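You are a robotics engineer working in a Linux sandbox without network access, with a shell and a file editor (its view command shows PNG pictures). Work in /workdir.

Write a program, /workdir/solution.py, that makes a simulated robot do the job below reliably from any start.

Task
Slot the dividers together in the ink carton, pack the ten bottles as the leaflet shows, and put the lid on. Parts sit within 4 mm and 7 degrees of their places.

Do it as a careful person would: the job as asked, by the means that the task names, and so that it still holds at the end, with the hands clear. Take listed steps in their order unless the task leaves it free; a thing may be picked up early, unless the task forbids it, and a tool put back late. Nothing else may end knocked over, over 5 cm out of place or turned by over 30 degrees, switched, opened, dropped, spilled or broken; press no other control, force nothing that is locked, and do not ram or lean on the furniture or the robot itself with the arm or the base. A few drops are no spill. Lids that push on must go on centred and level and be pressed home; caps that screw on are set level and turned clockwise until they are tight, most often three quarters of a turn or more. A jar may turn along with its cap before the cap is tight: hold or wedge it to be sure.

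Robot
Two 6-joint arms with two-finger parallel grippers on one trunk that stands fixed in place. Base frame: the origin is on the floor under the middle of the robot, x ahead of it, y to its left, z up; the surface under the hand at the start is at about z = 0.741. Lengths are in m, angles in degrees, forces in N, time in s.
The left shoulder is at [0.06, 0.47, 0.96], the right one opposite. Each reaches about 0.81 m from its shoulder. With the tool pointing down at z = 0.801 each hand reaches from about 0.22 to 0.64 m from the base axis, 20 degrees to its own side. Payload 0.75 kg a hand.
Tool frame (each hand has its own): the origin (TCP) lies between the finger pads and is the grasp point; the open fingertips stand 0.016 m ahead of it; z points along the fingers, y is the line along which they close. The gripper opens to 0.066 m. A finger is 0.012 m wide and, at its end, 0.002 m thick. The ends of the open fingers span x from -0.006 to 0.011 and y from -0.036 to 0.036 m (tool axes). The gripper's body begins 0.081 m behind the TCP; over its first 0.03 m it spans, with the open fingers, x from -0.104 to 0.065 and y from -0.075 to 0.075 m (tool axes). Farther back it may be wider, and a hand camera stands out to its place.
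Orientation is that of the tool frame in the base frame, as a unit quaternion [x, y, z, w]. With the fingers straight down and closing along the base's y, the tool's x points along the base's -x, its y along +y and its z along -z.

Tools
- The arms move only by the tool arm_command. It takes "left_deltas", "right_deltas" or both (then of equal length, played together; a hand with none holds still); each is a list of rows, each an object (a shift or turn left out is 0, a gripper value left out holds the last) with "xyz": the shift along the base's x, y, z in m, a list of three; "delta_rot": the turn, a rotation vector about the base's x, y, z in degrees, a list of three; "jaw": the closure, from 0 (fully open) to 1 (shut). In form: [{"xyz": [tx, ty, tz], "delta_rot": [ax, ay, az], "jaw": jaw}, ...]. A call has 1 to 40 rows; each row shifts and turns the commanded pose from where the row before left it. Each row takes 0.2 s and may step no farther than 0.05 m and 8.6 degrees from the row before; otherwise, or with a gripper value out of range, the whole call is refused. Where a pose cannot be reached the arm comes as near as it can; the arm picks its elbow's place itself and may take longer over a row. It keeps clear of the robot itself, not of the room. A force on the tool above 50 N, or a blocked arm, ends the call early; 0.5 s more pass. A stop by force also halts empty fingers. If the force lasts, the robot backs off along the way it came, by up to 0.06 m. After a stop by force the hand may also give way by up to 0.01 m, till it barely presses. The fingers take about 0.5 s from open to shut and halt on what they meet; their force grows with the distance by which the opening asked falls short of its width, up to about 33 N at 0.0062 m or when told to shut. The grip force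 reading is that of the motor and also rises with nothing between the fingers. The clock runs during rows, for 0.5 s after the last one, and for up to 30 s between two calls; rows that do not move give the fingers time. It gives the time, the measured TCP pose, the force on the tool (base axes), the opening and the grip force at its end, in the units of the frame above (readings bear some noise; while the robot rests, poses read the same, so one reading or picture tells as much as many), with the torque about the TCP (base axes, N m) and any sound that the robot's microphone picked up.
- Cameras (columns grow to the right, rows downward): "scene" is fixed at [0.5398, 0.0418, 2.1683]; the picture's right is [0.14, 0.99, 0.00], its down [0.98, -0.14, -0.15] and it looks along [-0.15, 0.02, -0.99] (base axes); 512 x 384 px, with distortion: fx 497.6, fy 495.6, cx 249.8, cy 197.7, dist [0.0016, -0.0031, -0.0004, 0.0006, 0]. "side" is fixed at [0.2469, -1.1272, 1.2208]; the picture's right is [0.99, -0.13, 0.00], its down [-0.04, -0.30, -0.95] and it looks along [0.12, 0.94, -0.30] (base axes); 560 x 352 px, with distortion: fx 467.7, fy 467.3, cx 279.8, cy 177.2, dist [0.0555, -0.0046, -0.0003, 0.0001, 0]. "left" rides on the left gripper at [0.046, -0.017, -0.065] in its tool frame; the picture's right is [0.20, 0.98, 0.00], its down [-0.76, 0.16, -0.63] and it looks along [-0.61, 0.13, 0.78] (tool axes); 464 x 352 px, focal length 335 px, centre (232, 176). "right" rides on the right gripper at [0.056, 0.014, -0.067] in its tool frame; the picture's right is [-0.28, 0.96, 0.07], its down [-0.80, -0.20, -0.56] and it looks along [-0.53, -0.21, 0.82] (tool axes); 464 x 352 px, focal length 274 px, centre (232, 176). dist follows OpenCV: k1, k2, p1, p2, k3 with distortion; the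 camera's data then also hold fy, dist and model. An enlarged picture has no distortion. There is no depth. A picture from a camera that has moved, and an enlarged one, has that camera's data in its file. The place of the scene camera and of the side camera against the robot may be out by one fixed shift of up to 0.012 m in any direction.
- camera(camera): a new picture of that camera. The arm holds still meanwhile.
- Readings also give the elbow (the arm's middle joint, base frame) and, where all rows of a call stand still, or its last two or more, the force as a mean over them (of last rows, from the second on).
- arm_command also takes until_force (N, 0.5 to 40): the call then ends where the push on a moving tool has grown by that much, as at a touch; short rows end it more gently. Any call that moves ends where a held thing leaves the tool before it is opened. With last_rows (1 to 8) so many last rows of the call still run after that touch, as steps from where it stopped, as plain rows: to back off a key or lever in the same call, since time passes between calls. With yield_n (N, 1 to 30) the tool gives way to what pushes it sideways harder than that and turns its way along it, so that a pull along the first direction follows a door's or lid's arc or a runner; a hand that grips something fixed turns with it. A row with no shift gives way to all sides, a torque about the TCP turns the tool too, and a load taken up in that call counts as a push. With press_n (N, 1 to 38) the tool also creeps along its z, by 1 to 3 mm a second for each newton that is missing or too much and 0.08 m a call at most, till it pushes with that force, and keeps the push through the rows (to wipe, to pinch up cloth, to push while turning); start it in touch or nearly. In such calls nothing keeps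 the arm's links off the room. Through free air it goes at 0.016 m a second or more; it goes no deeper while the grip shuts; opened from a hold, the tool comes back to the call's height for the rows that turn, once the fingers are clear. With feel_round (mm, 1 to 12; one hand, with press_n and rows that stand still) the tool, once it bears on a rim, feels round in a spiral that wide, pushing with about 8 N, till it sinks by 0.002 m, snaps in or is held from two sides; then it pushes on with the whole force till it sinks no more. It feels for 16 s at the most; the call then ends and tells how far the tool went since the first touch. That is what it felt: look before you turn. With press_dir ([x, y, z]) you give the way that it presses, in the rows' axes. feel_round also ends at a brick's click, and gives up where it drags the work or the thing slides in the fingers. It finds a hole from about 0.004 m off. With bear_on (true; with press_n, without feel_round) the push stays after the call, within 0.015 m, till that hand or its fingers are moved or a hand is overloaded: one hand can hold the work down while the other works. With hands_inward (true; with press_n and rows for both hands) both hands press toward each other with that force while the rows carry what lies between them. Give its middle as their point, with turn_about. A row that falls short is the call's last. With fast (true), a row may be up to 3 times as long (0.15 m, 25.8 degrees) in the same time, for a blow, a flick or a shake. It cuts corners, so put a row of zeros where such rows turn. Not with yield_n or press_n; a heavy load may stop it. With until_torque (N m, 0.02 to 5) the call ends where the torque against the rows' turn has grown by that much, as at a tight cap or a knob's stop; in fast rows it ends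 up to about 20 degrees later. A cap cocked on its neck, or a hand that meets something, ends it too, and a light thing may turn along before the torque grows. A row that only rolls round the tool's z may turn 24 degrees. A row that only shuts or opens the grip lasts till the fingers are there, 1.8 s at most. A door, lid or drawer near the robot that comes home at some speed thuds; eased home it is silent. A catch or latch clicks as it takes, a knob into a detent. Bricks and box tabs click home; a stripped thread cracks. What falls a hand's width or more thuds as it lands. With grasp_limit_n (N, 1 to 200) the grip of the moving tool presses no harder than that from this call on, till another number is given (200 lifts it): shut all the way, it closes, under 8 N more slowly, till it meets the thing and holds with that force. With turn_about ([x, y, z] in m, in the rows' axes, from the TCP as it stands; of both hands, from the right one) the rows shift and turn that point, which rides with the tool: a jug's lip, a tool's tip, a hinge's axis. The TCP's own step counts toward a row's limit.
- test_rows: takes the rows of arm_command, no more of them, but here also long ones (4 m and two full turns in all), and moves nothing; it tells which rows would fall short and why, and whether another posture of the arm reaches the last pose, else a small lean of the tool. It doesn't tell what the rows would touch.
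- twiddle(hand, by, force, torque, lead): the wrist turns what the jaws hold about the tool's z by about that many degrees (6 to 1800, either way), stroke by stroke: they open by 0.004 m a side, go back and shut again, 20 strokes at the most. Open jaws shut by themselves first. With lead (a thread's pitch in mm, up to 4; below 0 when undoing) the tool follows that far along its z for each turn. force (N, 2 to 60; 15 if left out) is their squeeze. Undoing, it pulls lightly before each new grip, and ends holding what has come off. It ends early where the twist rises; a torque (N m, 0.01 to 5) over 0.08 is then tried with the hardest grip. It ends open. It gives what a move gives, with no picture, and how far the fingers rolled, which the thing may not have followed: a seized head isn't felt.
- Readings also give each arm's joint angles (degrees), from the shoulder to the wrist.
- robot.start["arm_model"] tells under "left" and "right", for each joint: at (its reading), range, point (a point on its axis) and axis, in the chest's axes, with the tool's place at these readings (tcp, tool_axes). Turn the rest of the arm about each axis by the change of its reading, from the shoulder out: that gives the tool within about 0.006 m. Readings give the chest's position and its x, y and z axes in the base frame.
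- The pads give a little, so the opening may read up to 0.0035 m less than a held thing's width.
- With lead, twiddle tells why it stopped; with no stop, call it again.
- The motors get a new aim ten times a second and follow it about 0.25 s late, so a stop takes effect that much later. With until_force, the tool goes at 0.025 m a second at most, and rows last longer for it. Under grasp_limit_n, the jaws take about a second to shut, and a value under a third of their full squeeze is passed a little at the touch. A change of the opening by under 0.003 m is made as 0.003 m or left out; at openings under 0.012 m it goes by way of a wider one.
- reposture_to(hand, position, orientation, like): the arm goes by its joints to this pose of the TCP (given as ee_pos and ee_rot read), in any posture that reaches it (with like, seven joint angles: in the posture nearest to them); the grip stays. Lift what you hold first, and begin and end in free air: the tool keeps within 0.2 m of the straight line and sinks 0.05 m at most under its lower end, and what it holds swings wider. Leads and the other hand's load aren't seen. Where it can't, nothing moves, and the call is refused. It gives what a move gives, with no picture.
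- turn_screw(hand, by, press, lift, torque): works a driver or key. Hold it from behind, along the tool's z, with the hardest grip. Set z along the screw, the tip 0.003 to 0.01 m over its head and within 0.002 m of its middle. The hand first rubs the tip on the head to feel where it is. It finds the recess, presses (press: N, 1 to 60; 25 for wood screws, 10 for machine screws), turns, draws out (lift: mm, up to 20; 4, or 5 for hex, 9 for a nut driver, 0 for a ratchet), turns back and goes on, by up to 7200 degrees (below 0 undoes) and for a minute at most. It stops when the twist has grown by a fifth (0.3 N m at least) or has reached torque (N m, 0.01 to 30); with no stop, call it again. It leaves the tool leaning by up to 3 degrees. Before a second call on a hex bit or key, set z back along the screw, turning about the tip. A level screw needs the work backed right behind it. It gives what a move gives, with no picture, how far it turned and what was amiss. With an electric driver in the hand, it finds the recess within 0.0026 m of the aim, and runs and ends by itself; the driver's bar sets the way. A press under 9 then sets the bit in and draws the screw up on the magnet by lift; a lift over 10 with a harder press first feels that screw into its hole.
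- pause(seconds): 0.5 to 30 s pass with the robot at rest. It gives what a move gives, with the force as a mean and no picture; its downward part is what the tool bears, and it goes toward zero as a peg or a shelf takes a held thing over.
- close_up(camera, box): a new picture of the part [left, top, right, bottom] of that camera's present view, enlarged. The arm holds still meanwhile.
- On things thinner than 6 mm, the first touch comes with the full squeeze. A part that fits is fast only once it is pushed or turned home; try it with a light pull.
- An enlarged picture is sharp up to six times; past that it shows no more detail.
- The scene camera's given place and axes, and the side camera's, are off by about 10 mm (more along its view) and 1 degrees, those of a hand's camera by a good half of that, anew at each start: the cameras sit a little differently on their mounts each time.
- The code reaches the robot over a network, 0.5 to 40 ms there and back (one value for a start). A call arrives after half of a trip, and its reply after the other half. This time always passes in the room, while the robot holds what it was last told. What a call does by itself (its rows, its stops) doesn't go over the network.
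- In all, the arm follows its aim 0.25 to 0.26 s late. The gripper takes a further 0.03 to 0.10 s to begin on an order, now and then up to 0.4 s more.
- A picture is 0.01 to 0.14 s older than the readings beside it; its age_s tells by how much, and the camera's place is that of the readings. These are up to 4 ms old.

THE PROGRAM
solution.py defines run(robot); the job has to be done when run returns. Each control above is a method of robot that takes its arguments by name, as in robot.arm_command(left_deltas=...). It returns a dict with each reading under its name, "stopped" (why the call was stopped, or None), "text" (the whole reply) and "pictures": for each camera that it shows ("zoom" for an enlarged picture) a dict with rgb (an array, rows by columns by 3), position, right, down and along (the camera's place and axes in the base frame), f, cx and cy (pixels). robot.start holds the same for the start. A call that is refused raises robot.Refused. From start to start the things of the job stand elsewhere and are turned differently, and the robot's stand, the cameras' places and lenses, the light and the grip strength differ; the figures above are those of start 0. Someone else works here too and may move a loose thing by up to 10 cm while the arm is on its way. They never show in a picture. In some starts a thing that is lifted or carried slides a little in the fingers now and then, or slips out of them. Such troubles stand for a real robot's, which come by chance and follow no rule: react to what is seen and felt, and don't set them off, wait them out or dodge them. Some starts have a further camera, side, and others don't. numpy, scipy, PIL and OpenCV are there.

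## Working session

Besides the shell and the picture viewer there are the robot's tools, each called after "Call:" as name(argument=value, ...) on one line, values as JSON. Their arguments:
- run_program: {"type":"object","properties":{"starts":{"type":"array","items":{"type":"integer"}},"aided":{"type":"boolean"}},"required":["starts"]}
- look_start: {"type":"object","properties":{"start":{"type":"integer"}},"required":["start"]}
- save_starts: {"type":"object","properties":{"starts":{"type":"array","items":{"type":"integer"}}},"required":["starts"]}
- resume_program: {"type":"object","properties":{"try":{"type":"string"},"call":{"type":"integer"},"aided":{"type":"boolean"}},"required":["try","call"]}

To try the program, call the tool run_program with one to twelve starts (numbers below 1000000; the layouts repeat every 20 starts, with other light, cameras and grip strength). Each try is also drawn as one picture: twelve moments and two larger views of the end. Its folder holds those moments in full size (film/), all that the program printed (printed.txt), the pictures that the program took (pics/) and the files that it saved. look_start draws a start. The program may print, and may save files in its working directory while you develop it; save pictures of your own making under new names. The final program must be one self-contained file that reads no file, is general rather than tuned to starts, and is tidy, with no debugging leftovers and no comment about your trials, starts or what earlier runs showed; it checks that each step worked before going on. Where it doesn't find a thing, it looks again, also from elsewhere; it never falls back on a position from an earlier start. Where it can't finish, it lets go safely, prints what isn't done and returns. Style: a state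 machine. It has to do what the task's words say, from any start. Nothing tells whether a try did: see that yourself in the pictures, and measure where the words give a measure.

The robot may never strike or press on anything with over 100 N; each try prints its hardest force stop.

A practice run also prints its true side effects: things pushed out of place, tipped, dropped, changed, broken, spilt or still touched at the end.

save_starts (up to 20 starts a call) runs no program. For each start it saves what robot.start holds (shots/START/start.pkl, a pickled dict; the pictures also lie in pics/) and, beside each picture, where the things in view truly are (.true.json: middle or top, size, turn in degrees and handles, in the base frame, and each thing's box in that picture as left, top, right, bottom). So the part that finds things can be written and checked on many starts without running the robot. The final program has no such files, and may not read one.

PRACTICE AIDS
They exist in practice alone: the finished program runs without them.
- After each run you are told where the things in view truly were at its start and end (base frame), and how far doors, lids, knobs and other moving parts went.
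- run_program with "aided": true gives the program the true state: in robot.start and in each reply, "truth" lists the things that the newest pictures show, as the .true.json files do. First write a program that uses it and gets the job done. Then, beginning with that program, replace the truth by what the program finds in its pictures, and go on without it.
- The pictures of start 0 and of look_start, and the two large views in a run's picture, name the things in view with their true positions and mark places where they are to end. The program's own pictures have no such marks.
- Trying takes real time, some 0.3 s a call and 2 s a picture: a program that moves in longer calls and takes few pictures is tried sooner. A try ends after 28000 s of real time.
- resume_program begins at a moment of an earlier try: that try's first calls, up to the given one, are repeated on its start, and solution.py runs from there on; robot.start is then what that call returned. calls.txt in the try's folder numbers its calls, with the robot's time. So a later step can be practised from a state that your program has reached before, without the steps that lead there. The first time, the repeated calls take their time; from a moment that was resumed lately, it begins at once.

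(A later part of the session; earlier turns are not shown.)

Call:
run_program(starts=[816,818,822,823,824,825,826,827,828,829,830,831], aided=true)

```text
start 816: the program ran to its end; ended at 922 s after 652 calls; force stops 0; side effects: none; picture: runs/045_start816/film.png
truly, at the start (base frame, m): ink carton middle [0.42, 0.185, 0.76], turned -62.0 degrees; long divider middle [0.419, 0.459, 0.765], turned 69.0 degrees; short divider middle [0.293, 0.509, 0.765], turned 69.0 degrees; short divider middle [0.324, 0.496, 0.765], turned 69.0 degrees; short divider middle [0.356, 0.484, 0.765], turned 69.0 degrees; short divider middle [0.387, 0.472, 0.765], turned 69.0 degrees; ink bottle middle [0.34, -0.346, 0.77], turned -152.0 degrees; ink bottle middle [0.389, -0.062, 0.77], turned -93.0 degrees; ink bottle middle [0.284, -0.112, 0.77], turned -12.0 degrees; ink bottle middle [0.392, -0.174, 0.77], turned -5.0 degrees; ink bottle middle [0.512, -0.016, 0.77], turned -55.0 degrees; ink bottle middle [0.612, -0.122, 0.77], turned -159.0 degrees; ink bottle middle [0.314, 0.052, 0.77], turned 23.0 degrees; ink bottle middle [0.337, -0.073, 0.77], turned -121.0 degrees; ink bottle middle [0.526, -0.175, 0.77], turned -35.0 degrees; ink bottle middle [0.489, -0.358, 0.77], turned 139.0 degrees
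truly, at the end (base frame, m): ink carton middle [0.376, 0.018, 0.76], turned 31.0 degrees; long divider middle [0.376, 0.019, 0.761], turned 31.0 degrees; short divider middle [0.394, 0.029, 0.761], turned -59.0 degrees; short divider middle [0.359, 0.008, 0.761], turned -58.0 degrees; short divider middle [0.324, -0.013, 0.761], turned -59.0 degrees; short divider middle [0.429, 0.05, 0.761], turned -59.0 degrees; ink bottle middle [0.423, 0.022, 0.774], turned -171.0 degrees; ink bottle middle [0.458, 0.041, 0.774], turned -52.0 degrees; ink bottle middle [0.387, 0.001, 0.774], turned 10.0 degrees; ink bottle middle [0.295, -0.005, 0.774], turned 16.0 degrees; ink bottle middle [0.317, -0.041, 0.774], turned -24.0 degrees; ink bottle middle [0.401, 0.058, 0.774], turned -120.0 degrees; ink bottle middle [0.437, 0.079, 0.774], turned 47.0 degrees; ink bottle middle [0.366, 0.035, 0.774], turned -81.0 degrees; ink bottle middle [0.331, 0.016, 0.774], turned 5.0 degrees; ink bottle middle [0.352, -0.019, 0.774], turned -156.0 degrees
650 The carton is packed and its lid is on.
packed 16 cpu 71

start 818: the program ran to its end; ended at 926 s after 657 calls; force stops 0; side effects: none; picture: runs/045_start818/film.png
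truly, at the start (base frame, m): ink carton middle [0.462, 0.215, 0.778], turned -73.0 degrees; long divider middle [0.441, 0.466, 0.783], turned 121.0 degrees; short divider middle [0.322, 0.391, 0.783], turned 122.0 degrees; short divider middle [0.352, 0.41, 0.783], turned 122.0 degrees; short divider middle [0.381, 0.428, 0.783], turned 122.0 degrees; short divider middle [0.411, 0.447, 0.783], turned 122.0 degrees; ink bottle middle [0.331, -0.086, 0.789], turned -48.0 degrees; ink bottle middle [0.302, 0.232, 0.789], turned -126.0 degrees; ink bottle middle [0.583, -0.044, 0.789], turned -49.0 degrees; ink bottle middle [0.312, 0.106, 0.789], turned 112.0 degrees; ink bottle middle [0.428, -0.337, 0.789], turned 9.0 degrees; ink bottle middle [0.463, -0.123, 0.789], turned 88.0 degrees; ink bottle middle [0.546, 0.063, 0.789], turned -49.0 degrees; ink bottle middle [0.541, 0.235, 0.789], turned -15.0 degrees; ink bottle middle [0.369, -0.204, 0.789], turned 130.0 degrees; ink bottle middle [0.325, 0.025, 0.789], turned -98.0 degrees
truly, at the end (base frame, m): ink carton middle [0.314, 0.039, 0.778], turned 90.0 degrees; long divider middle [0.314, 0.039, 0.779], turned 90.0 degrees; short divider middle [0.315, 0.017, 0.779], turned -180.0 degrees; short divider middle [0.315, 0.06, 0.779], turned -180.0 degrees; short divider middle [0.315, -0.026, 0.779], turned -180.0 degrees; short divider middle [0.314, 0.104, 0.779], turned 180.0 degrees; ink bottle middle [0.293, 0.084, 0.793], turned -77.0 degrees; ink bottle middle [0.337, 0.123, 0.793], turned -135.0 degrees; ink bottle middle [0.293, 0.037, 0.793], turned -47.0 degrees; ink bottle middle [0.337, -0.005, 0.793], turned 113.0 degrees; ink bottle middle [0.294, -0.047, 0.793], turned 39.0 degrees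; ink bottle middle [0.293, 0.127, 0.793], turned 88.0 degrees; ink bottle middle [0.335, 0.082, 0.793], turned 22.0 degrees; ink bottle middle [0.336, 0.04, 0.793], turned -35.0 degrees; ink bottle middle [0.293, -0.005, 0.793], turned 126.0 degrees; ink bottle middle [0.337, -0.049, 0.793], turned -109.0 degrees
655 The carton is packed and its lid is on.
packed 16 cpu 67

start 822: the program ran to its end; ended at 891 s after 628 calls; force stops 0; side effects: none; picture: runs/045_start822/film.png
truly, at the start (base frame, m): ink carton middle [0.409, 0.069, 0.774], turned -111.0 degrees; long divider middle [0.37, 0.396, 0.779], turned 113.0 degrees; short divider middle [0.238, 0.34, 0.779], turned 112.0 degrees; short divider middle [0.271, 0.354, 0.779], turned 113.0 degrees; short divider middle [0.304, 0.368, 0.779], turned 113.0 degrees; short divider middle [0.337, 0.382, 0.779], turned 113.0 degrees; ink bottle middle [0.412, -0.17, 0.785], turned -10.0 degrees; ink bottle middle [0.475, -0.305, 0.785], turned -176.0 degrees; ink bottle middle [0.267, -0.402, 0.785], turned 58.0 degrees; ink bottle middle [0.252, -0.115, 0.785], turned -37.0 degrees; ink bottle middle [0.249, 0.149, 0.785], turned 111.0 degrees; ink bottle middle [0.349, -0.146, 0.785], turned 51.0 degrees; ink bottle middle [0.494, -0.051, 0.785], turned 115.0 degrees; ink bottle middle [0.3, 0.047, 0.785], turned 96.0 degrees; ink bottle middle [0.291, -0.258, 0.785], turned 119.0 degrees; ink bottle middle [0.221, 0.032, 0.785], turned -168.0 degrees
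truly, at the end (base frame, m): ink carton middle [0.353, 0.004, 0.774], turned 29.0 degrees; long divider middle [0.353, 0.004, 0.775], turned -151.0 degrees; short divider middle [0.372, 0.014, 0.775], turned 120.0 degrees; short divider middle [0.334, -0.007, 0.775], turned 120.0 degrees; short divider middle [0.296, -0.029, 0.775], turned 120.0 degrees; short divider middle [0.41, 0.036, 0.775], turned 119.0 degrees; ink bottle middle [0.402, 0.007, 0.789], turned 31.0 degrees; ink bottle middle [0.381, 0.046, 0.789], turned -115.0 degrees; ink bottle middle [0.364, -0.015, 0.789], turned 128.0 degrees; ink bottle middle [0.304, 0.002, 0.789], turned -28.0 degrees; ink bottle middle [0.287, -0.06, 0.789], turned 102.0 degrees; ink bottle middle [0.419, 0.065, 0.789], turned 97.0 degrees; ink bottle middle [0.441, 0.029, 0.789], turned 145.0 degrees; ink bottle middle [0.267, -0.019, 0.789], turned 149.0 degrees; ink bottle middle [0.328, -0.038, 0.789], turned -178.0 degrees; carton lid middle [0.352, 0.004, 0.828], turned 29.0 degrees
626 The carton is packed and its lid is on.
packed 16 cpu 70

start 823: the program ran to its end; ended at 835 s after 579 calls; force stops 0; side effects: none; picture: runs/045_start823/film.png
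truly, at the start (base frame, m): ink carton middle [0.377, -0.018, 0.764], turned -6.0 degrees; long divider middle [0.379, 0.218, 0.769], turned 83.0 degrees; short divider middle [0.241, 0.236, 0.769], turned 83.0 degrees; short divider middle [0.276, 0.231, 0.769], turned -96.0 degrees; short divider middle [0.31, 0.227, 0.769], turned 83.0 degrees; short divider middle [0.345, 0.222, 0.769], turned 83.0 degrees; ink bottle middle [0.259, -0.138, 0.775], turned -127.0 degrees; ink bottle middle [0.375, -0.141, 0.775], turned 167.0 degrees; ink bottle middle [0.362, -0.435, 0.775], turned 126.0 degrees; ink bottle middle [0.281, 0.083, 0.775], turned -115.0 degrees; ink bottle middle [0.405, -0.251, 0.775], turned 135.0 degrees; ink bottle middle [0.528, -0.253, 0.775], turned 90.0 degrees; ink bottle middle [0.311, -0.424, 0.775], turned -48.0 degrees; ink bottle middle [0.249, -0.311, 0.775], turned 18.0 degrees; ink bottle middle [0.325, -0.187, 0.775], turned -143.0 degrees; ink bottle middle [0.461, -0.105, 0.775], turned -97.0 degrees
truly, at the end (base frame, m): ink carton middle [0.323, 0.003, 0.764], turned 30.0 degrees; long divider middle [0.323, 0.004, 0.765], turned -150.0 degrees; short divider middle [0.342, 0.014, 0.765], turned 120.0 degrees; short divider middle [0.305, -0.007, 0.765], turned -63.0 degrees; short divider middle [0.268, -0.028, 0.765], turned 120.0 degrees; short divider middle [0.379, 0.035, 0.765], turned 120.0 degrees; ink bottle middle [0.386, 0.065, 0.779], turned -67.0 degrees; ink bottle middle [0.35, 0.043, 0.779], turned -173.0 degrees; ink bottle middle [0.333, -0.015, 0.779], turned -165.0 degrees; ink bottle middle [0.259, -0.057, 0.779], turned -114.0 degrees; ink bottle middle [0.296, -0.037, 0.779], turned 175.0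 degrees; ink bottle middle [0.409, 0.027, 0.779], turned 139.0 degrees; ink bottle middle [0.37, 0.007, 0.779], turned 1.0 degrees; ink bottle middle [0.314, 0.021, 0.779], turned 47.0 degrees; ink bottle middle [0.238, -0.021, 0.779], turned -122.0 degrees; ink bottle middle [0.276, 0.001, 0.779], turned -77.0 degrees
410 Setback: the right arm stopped: stopped in row 3 (right hand): the held thing left the tool; the commanded pose is now the measured one.
577 The carton is packed and its lid is on.
packed 16 cpu 78

start 824: the program ran to its end; ended at 1165 s after 824 calls; force stops 0; side effects: none; picture: runs/045_start824/film.png
truly, at the start (base frame, m): ink carton middle [0.466, 0.138, 0.761], turned 83.0 degrees; long divider middle [0.372, 0.425, 0.765], turned -98.0 degrees; short divider middle [0.237, 0.447, 0.765], turned -99.0 degrees; short divider middle [0.271, 0.441, 0.765], turned 81.0 degrees; short divider middle [0.304, 0.436, 0.765], turned 81.0 degrees; short divider middle [0.338, 0.431, 0.765], turned 81.0 degrees; ink bottle middle [0.285, 0.203, 0.771], turned 129.0 degrees; ink bottle middle [0.589, -0.183, 0.771], turned 160.0 degrees; ink bottle middle [0.425, -0.05, 0.771], turned 33.0 degrees; ink bottle middle [0.491, -0.238, 0.771], turned -37.0 degrees; ink bottle middle [0.505, -0.186, 0.771], turned 59.0 degrees; ink bottle middle [0.327, 0.089, 0.771], turned -109.0 degrees; ink bottle middle [0.404, -0.371, 0.771], turned 117.0 degrees; ink bottle middle [0.378, -0.204, 0.771], turned 103.0 degrees; ink bottle middle [0.319, -0.038, 0.771], turned -171.0 degrees; ink bottle middle [0.527, -0.047, 0.771], turned 85.0 degrees
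truly, at the end (base frame, m): ink carton middle [0.349, 0.0, 0.761], turned -150.0 degrees; long divider middle [0.349, 0.0, 0.762], turned 29.0 degrees; short divider middle [0.331, -0.01, 0.762], turned 121.0 degrees; short divider middle [0.367, 0.01, 0.762], turned 122.0 degrees; short divider middle [0.294, -0.031, 0.762], turned 122.0 degrees; short divider middle [0.404, 0.031, 0.762], turned 120.0 degrees; ink bottle middle [0.431, 0.023, 0.775], turned 149.0 degrees; ink bottle middle [0.376, 0.04, 0.775], turned -160.0 degrees; ink bottle middle [0.339, 0.02, 0.775], turned 53.0 degrees; ink bottle middle [0.303, -0.003, 0.775], turned -37.0 degrees; ink bottle middle [0.324, -0.037, 0.775], turned 99.0 degrees; ink bottle middle [0.412, 0.059, 0.775], turned -79.0 degrees; ink bottle middle [0.396, 0.004, 0.775], turned 167.0 degrees; ink bottle middle [0.361, -0.015, 0.775], turned 143.0 degrees; ink bottle middle [0.266, -0.023, 0.775], turned -162.0 degrees; ink bottle middle [0.286, -0.057, 0.775], turned 116.0 degrees
778 Setback: the lid is not in the fingers.
822 Not done, not in place: short divider, short divider, short divider.
packed 16 cpu 101

start 825: the program ran to its end; ended at 1208 s after 844 calls; force stops 0; side effects: none; picture: runs/045_start825/film.png
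truly, at the start (base frame, m): ink carton middle [0.508, 0.197, 0.763], turned -3.0 degrees; long divider middle [0.458, 0.456, 0.768], turned 64.0 degrees; short divider middle [0.331, 0.517, 0.768], turned -116.0 degrees; short divider middle [0.363, 0.502, 0.768], turned 64.0 degrees; short divider middle [0.395, 0.487, 0.768], turned 64.0 degrees; short divider middle [0.427, 0.471, 0.768], turned 64.0 degrees; ink bottle middle [0.461, -0.198, 0.774], turned 30.0 degrees; ink bottle middle [0.634, 0.015, 0.774], turned -45.0 degrees; ink bottle middle [0.667, -0.182, 0.774], turned -175.0 degrees; ink bottle middle [0.451, -0.346, 0.774], turned -56.0 degrees; ink bottle middle [0.345, 0.164, 0.774], turned -137.0 degrees; ink bottle middle [0.66, -0.05, 0.774], turned 163.0 degrees; ink bottle middle [0.457, 0.029, 0.774], turned -50.0 degrees; ink bottle middle [0.372, -0.172, 0.774], turned 91.0 degrees; ink bottle middle [0.375, -0.009, 0.774], turned 94.0 degrees; ink bottle middle [0.362, -0.226, 0.774], turned -152.0 degrees
truly, at the end (base frame, m): ink carton middle [0.437, 0.125, 0.763], turned 30.0 degrees; long divider middle [0.437, 0.125, 0.764], turned 31.0 degrees; short divider middle [0.455, 0.136, 0.764], turned 120.0 degrees; short divider middle [0.418, 0.114, 0.764], turned -59.0 degrees; short divider middle [0.381, 0.092, 0.764], turned -59.0 degrees; short divider middle [0.493, 0.158, 0.764], turned -60.0 degrees; ink bottle middle [0.501, 0.186, 0.778], turned 82.0 degrees; ink bottle middle [0.486, 0.128, 0.778], turned -144.0 degrees; ink bottle middle [0.448, 0.105, 0.778], turned -115.0 degrees; ink bottle middle [0.375, 0.062, 0.778], turned 35.0 degrees; ink bottle middle [0.389, 0.121, 0.778], turned -107.0 degrees; ink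 bottle middle [0.465, 0.165, 0.778], turned -87.0 degrees; ink bottle middle [0.523, 0.151, 0.778], turned 29.0 degrees; ink bottle middle [0.426, 0.144, 0.778], turned 41.0 degrees; ink bottle middle [0.411, 0.085, 0.778], turned 134.0 degrees; ink bottle middle [0.352, 0.101, 0.778], turned -32.0 degrees
842 Not done, not in place: short divider.
packed 16 cpu 98

start 826: the program ran to its end; ended at 916 s after 652 calls; force stops 0; side effects: none; picture: runs/045_start826/film.png
truly, at the start (base frame, m): ink carton middle [0.437, 0.095, 0.766], turned 130.0 degrees; long divider middle [0.469, 0.339, 0.771], turned 100.0 degrees; short divider middle [0.338, 0.315, 0.771], turned 100.0 degrees; short divider middle [0.371, 0.321, 0.771], turned 100.0 degrees; short divider middle [0.404, 0.327, 0.771], turned 100.0 degrees; short divider middle [0.437, 0.333, 0.771], turned 100.0 degrees; ink bottle middle [0.39, -0.395, 0.776], turned 27.0 degrees; ink bottle middle [0.568, 0.079, 0.776], turned 12.0 degrees; ink bottle middle [0.598, -0.14, 0.776], turned 155.0 degrees; ink bottle middle [0.303, -0.357, 0.776], turned -35.0 degrees; ink bottle middle [0.643, -0.043, 0.776], turned -110.0 degrees; ink bottle middle [0.365, -0.141, 0.776], turned 174.0 degrees; ink bottle middle [0.416, -0.279, 0.776], turned 171.0 degrees; ink bottle middle [0.573, -0.343, 0.776], turned -89.0 degrees; ink bottle middle [0.537, -0.136, 0.776], turned -166.0 degrees; ink bottle middle [0.526, -0.057, 0.776], turned -144.0 degrees
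truly, at the end (base frame, m): ink carton middle [0.347, 0.051, 0.766], turned 90.0 degrees; long divider middle [0.347, 0.051, 0.767], turned 90.0 degrees; short divider middle [0.348, 0.031, 0.767], turned -179.0 degrees; short divider middle [0.347, -0.01, 0.767], turned -180.0 degrees; short divider middle [0.347, 0.072, 0.767], turned -180.0 degrees; short divider middle [0.347, 0.112, 0.767], turned 180.0 degrees; ink bottle middle [0.367, 0.093, 0.78], turned -157.0 degrees; ink bottle middle [0.369, 0.131, 0.78], turned 4.0 degrees; ink bottle middle [0.368, 0.052, 0.78], turned 165.0 degrees; ink bottle middle [0.327, 0.01, 0.78], turned -24.0 degrees; ink bottle middle [0.328, -0.03, 0.78], turned -11.0 degrees; ink bottle middle [0.326, 0.133, 0.78], turned 84.0 degrees; ink bottle middle [0.328, 0.092, 0.78], turned 141.0 degrees; ink bottle middle [0.327, 0.052, 0.78], turned -68.0 degrees; ink bottle middle [0.368, 0.011, 0.78], turned -155.0 degrees; ink bottle middle [0.368, -0.03, 0.78], turned -133.0 degrees
337 Setback: the right arm stopped: stopped in row 4 (right hand): the held thing left the tool; the commanded pose is now the measured one.
358 Setback: the right arm stopped: stopped in row 4 (right hand): the held thing left the tool; the commanded pose is now the measured one.
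650 The carton is packed and its lid is on.
packed 16 cpu 67

start 827: the program ran to its end; ended at 873 s after 629 calls; force stops 0; side effects: none; picture: runs/045_start827/film.png
truly, at the start (base frame, m): ink carton middle [0.384, 0.141, 0.779], turned -176.0 degrees; long divider middle [0.392, 0.364, 0.784], turned 95.0 degrees; short divider middle [0.253, 0.353, 0.784], turned -85.0 degrees; short divider middle [0.288, 0.356, 0.784], turned 95.0 degrees; short divider middle [0.323, 0.359, 0.784], turned 95.0 degrees; short divider middle [0.357, 0.362, 0.784], turned 95.0 degrees; ink bottle middle [0.601, -0.27, 0.79], turned 102.0 degrees; ink bottle middle [0.472, 0.0, 0.79], turned -147.0 degrees; ink bottle middle [0.472, 0.065, 0.79], turned -117.0 degrees; ink bottle middle [0.321, -0.075, 0.79], turned 113.0 degrees; ink bottle middle [0.453, -0.174, 0.79], turned -71.0 degrees; ink bottle middle [0.42, -0.086, 0.79], turned -148.0 degrees; ink bottle middle [0.448, -0.339, 0.79], turned -113.0 degrees; ink bottle middle [0.426, -0.46, 0.79], turned -124.0 degrees; ink bottle middle [0.331, -0.295, 0.79], turned -139.0 degrees; ink bottle middle [0.573, -0.164, 0.79], turned -62.0 degrees
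truly, at the end (base frame, m): ink carton middle [0.311, 0.051, 0.779], turned 91.0 degrees; long divider middle [0.312, 0.051, 0.78], turned 91.0 degrees; short divider middle [0.311, 0.072, 0.78], turned -1.0 degrees; short divider middle [0.312, 0.03, 0.78], turned -178.0 degrees; short divider middle [0.313, -0.014, 0.78], turned -178.0 degrees; short divider middle [0.31, 0.115, 0.78], turned -179.0 degrees; ink bottle middle [0.29, 0.137, 0.793], turned 123.0 degrees; ink bottle middle [0.331, 0.136, 0.793], turned -145.0 degrees; ink bottle middle [0.333, 0.052, 0.793], turned -126.0 degrees; ink bottle middle [0.291, 0.007, 0.793], turned 104.0 degrees; ink bottle middle [0.334, 0.007, 0.793], turned -60.0 degrees; ink bottle middle [0.29, 0.093, 0.793], turned -157.0 degrees; ink bottle middle [0.332, 0.094, 0.793], turned -141.0 degrees; ink bottle middle [0.292, 0.051, 0.793], turned -103.0 degrees; ink bottle middle [0.292, -0.034, 0.793], turned -128.0 degrees; ink bottle middle [0.334, -0.035, 0.793], turned -51.0 degrees
627 The carton is packed and its lid is on.
packed 16 cpu 81

start 828: the program ran to its end; ended at 953 s after 658 calls; force stops 0; side effects: none; picture: runs/045_start828/film.png
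truly, at the start (base frame, m): ink carton middle [0.546, 0.006, 0.768], turned -94.0 degrees; long divider middle [0.44, 0.219, 0.773], turned 60.0 degrees; short divider middle [0.316, 0.289, 0.773], turned -120.0 degrees; short divider middle [0.347, 0.272, 0.773], turned 60.0 degrees; short divider middle [0.378, 0.254, 0.773], turned 60.0 degrees; short divider middle [0.409, 0.236, 0.773], turned 60.0 degrees; ink bottle middle [0.553, -0.271, 0.779], turned 39.0 degrees; ink bottle middle [0.428, -0.035, 0.779], turned 11.0 degrees; ink bottle middle [0.302, -0.118, 0.779], turned 88.0 degrees; ink bottle middle [0.349, -0.259, 0.779], turned 169.0 degrees; ink bottle middle [0.394, 0.043, 0.779], turned 178.0 degrees; ink bottle middle [0.479, -0.161, 0.779], turned 81.0 degrees; ink bottle middle [0.328, -0.003, 0.779], turned 77.0 degrees; ink bottle middle [0.423, -0.259, 0.779], turned -161.0 degrees; ink bottle middle [0.416, -0.183, 0.779], turned -150.0 degrees; ink bottle middle [0.431, -0.114, 0.779], turned -29.0 degrees
truly, at the end (base frame, m): ink carton middle [0.311, 0.061, 0.768], turned -89.0 degrees; long divider middle [0.312, 0.062, 0.769], turned 91.0 degrees; short divider middle [0.311, 0.084, 0.769], turned 1.0 degrees; short divider middle [0.312, -0.003, 0.769], turned 180.0 degrees; short divider middle [0.312, 0.04, 0.769], turned 180.0 degrees; short divider middle [0.311, 0.127, 0.769], turned -180.0 degrees; ink bottle middle [0.289, 0.103, 0.783], turned 70.0 degrees; ink bottle middle [0.289, 0.149, 0.783], turned 103.0 degrees; ink bottle middle [0.288, 0.061, 0.783], turned 70.0 degrees; ink bottle middle [0.29, -0.026, 0.783], turned 170.0 degrees; ink bottle middle [0.333, 0.018, 0.783], turned 178.0 degrees; ink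 bottle middle [0.332, 0.104, 0.783], turned 52.0 degrees; ink bottle middle [0.333, 0.148, 0.783], turned 89.0 degrees; ink bottle middle [0.334, 0.062, 0.783], turned -157.0 degrees; ink bottle middle [0.292, 0.018, 0.783], turned -150.0 degrees; ink bottle middle [0.334, -0.028, 0.783], turned -19.0 degrees
74 Setback: the left arm stopped: stopped in row 4 (left hand): the held thing left the tool; the commanded pose is now the measured one.
656 The carton is packed and its lid is on.
packed 16 cpu 90

start 829: the program ran to its end; ended at 862 s after 613 calls; force stops 0; side effects: none; picture: runs/045_start829/film.png
truly, at the start (base frame, m): ink carton middle [0.401, 0.13, 0.767], turned -6.0 degrees; long divider middle [0.467, 0.289, 0.772], turned 78.0 degrees; short divider middle [0.333, 0.316, 0.772], turned 79.0 degrees; short divider middle [0.366, 0.309, 0.772], turned 79.0 degrees; short divider middle [0.4, 0.302, 0.772], turned 79.0 degrees; short divider middle [0.433, 0.295, 0.772], turned 79.0 degrees; ink bottle middle [0.318, -0.184, 0.777], turned 2.0 degrees; ink bottle middle [0.268, -0.272, 0.777], turned -175.0 degrees; ink bottle middle [0.551, 0.083, 0.777], turned 23.0 degrees; ink bottle middle [0.321, -0.054, 0.777], turned 152.0 degrees; ink bottle middle [0.486, -0.279, 0.777], turned 44.0 degrees; ink bottle middle [0.257, -0.14, 0.777], turned 68.0 degrees; ink bottle middle [0.427, -0.145, 0.777], turned -149.0 degrees; ink bottle middle [0.414, 0.017, 0.777], turned 34.0 degrees; ink bottle middle [0.259, -0.219, 0.777], turned 87.0 degrees; ink bottle middle [0.263, 0.018, 0.777], turned 5.0 degrees
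truly, at the end (base frame, m): ink carton middle [0.315, 0.046, 0.767], turned -89.0 degrees; long divider middle [0.315, 0.047, 0.768], turned 91.0 degrees; short divider middle [0.314, 0.068, 0.768], turned -179.0 degrees; short divider middle [0.315, 0.026, 0.768], turned -179.0 degrees; short divider middle [0.316, -0.016, 0.768], turned -179.0 degrees; short divider middle [0.314, 0.11, 0.768], turned 180.0 degrees; ink bottle middle [0.294, 0.088, 0.781], turned -8.0 degrees; ink bottle middle [0.335, 0.089, 0.781], turned 115.0 degrees; ink bottle middle [0.294, 0.046, 0.781], turned 14.0 degrees; ink bottle middle [0.335, 0.004, 0.781], turned 144.0 degrees; ink bottle middle [0.296, 0.005, 0.781], turned 54.0 degrees; ink bottle middle [0.335, 0.131, 0.781], turned 180.0 degrees; ink bottle middle [0.291, 0.131, 0.781], turned -159.0 degrees; ink bottle middle [0.336, 0.047, 0.781], turned 34.0 degrees; ink bottle middle [0.296, -0.038, 0.781], turned 88.0 degrees; ink bottle middle [0.337, -0.035, 0.781], turned -4.0 degrees
611 The carton is packed and its lid is on.
packed 16 cpu 71

start 830: the program ran to its end; ended at 920 s after 640 calls; force stops 0; side effects: none; picture: runs/045_start830/film.png
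truly, at the start (base frame, m): ink carton middle [0.504, 0.229, 0.762], turned 127.0 degrees; long divider middle [0.406, 0.444, 0.767], turned 95.0 degrees; short divider middle [0.268, 0.431, 0.767], turned 95.0 degrees; short divider middle [0.302, 0.434, 0.767], turned 95.0 degrees; short divider middle [0.337, 0.438, 0.767], turned 95.0 degrees; short divider middle [0.371, 0.441, 0.767], turned 95.0 degrees; ink bottle middle [0.339, 0.046, 0.773], turned -148.0 degrees; ink bottle middle [0.362, -0.138, 0.773], turned 91.0 degrees; ink bottle middle [0.406, -0.264, 0.773], turned -127.0 degrees; ink bottle middle [0.576, -0.01, 0.773], turned 153.0 degrees; ink bottle middle [0.415, 0.039, 0.773], turned -154.0 degrees; ink bottle middle [0.522, -0.321, 0.773], turned -117.0 degrees; ink bottle middle [0.439, -0.206, 0.773], turned -111.0 degrees; ink bottle middle [0.484, -0.103, 0.773], turned 149.0 degrees; ink bottle middle [0.495, 0.069, 0.773], turned -75.0 degrees; ink bottle middle [0.345, -0.01, 0.773], turned -62.0 degrees
truly, at the end (base frame, m): ink carton middle [0.304, 0.046, 0.762], turned 90.0 degrees; long divider middle [0.304, 0.045, 0.763], turned 90.0 degrees; short divider middle [0.304, 0.024, 0.763], turned -179.0 degrees; short divider middle [0.304, 0.066, 0.763], turned 178.0 degrees; short divider middle [0.304, -0.018, 0.763], turned -179.0 degrees; short divider middle [0.304, 0.109, 0.763], turned -179.0 degrees; ink bottle middle [0.326, 0.13, 0.777], turned -134.0 degrees; ink bottle middle [0.327, 0.088, 0.777], turned 45.0 degrees; ink bottle middle [0.282, 0.043, 0.777], turned -128.0 degrees; ink bottle middle [0.283, -0.039, 0.777], turned -87.0 degrees; ink bottle middle [0.327, 0.003, 0.777], turned -144.0 degrees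; ink bottle middle [0.283, 0.13, 0.777], turned -127.0 degrees; ink bottle middle [0.284, 0.086, 0.777], turned -110.0 degrees; ink bottle middle [0.325, 0.044, 0.777], turned 159.0 degrees; ink bottle middle [0.325, -0.041, 0.777], turned -74.0 degrees; ink bottle middle [0.284, 0.003, 0.777], turned -73.0 degrees
638 The carton is packed and its lid is on.
packed 16 cpu 77

start 831: the program ran to its end; ended at 1153 s after 808 calls; force stops 0; side effects: none; picture: runs/045_start831/film.png
truly, at the start (base frame, m): ink carton middle [0.485, 0.207, 0.768], turned 53.0 degrees; long divider middle [0.349, 0.41, 0.772], turned 91.0 degrees; short divider middle [0.215, 0.408, 0.772], turned 91.0 degrees; short divider middle [0.249, 0.409, 0.772], turned 91.0 degrees; short divider middle [0.282, 0.409, 0.772], turned 91.0 degrees; short divider middle [0.316, 0.41, 0.772], turned 91.0 degrees; ink bottle middle [0.565, -0.346, 0.778], turned 44.0 degrees; ink bottle middle [0.347, 0.176, 0.778], turned 80.0 degrees; ink bottle middle [0.526, -0.206, 0.778], turned 177.0 degrees; ink bottle middle [0.29, -0.018, 0.778], turned 8.0 degrees; ink bottle middle [0.305, -0.307, 0.778], turned 54.0 degrees; ink bottle middle [0.359, -0.185, 0.778], turned 135.0 degrees; ink bottle middle [0.302, -0.098, 0.778], turned 38.0 degrees; ink bottle middle [0.299, 0.039, 0.778], turned -4.0 degrees; ink bottle middle [0.44, -0.127, 0.778], turned -129.0 degrees; ink bottle middle [0.294, 0.164, 0.778], turned -175.0 degrees
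truly, at the end (base frame, m): ink carton middle [0.333, 0.017, 0.768], turned 30.0 degrees; long divider middle [0.332, 0.018, 0.769], turned 30.0 degrees; short divider middle [0.279, -0.013, 0.769], turned 120.0 degrees; short divider middle [0.386, 0.048, 0.769], turned 120.0 degrees; ink bottle middle [0.358, 0.056, 0.782], turned 94.0 degrees; ink bottle middle [0.396, 0.076, 0.782], turned 111.0 degrees; ink bottle middle [0.322, 0.034, 0.782], turned -144.0 degrees; ink bottle middle [0.25, -0.005, 0.782], turned -3.0 degrees; ink bottle middle [0.271, -0.041, 0.782], turned 94.0 degrees; ink bottle middle [0.379, 0.02, 0.782], turned 165.0 degrees; ink bottle middle [0.416, 0.04, 0.782], turned 177.0 degrees; ink bottle middle [0.343, -0.002, 0.782], turned 6.0 degrees; ink bottle middle [0.286, 0.014, 0.782], turned -109.0 degrees; ink bottle middle [0.306, -0.019, 0.782], turned -176.0 degrees; carton lid middle [0.332, 0.017, 0.818], turned 30.0 degrees; crayons middle [0.298, -0.951, 0.761], turned -84.0 degrees
806 Not done, not in place: short divider.
packed 16 cpu 114
```

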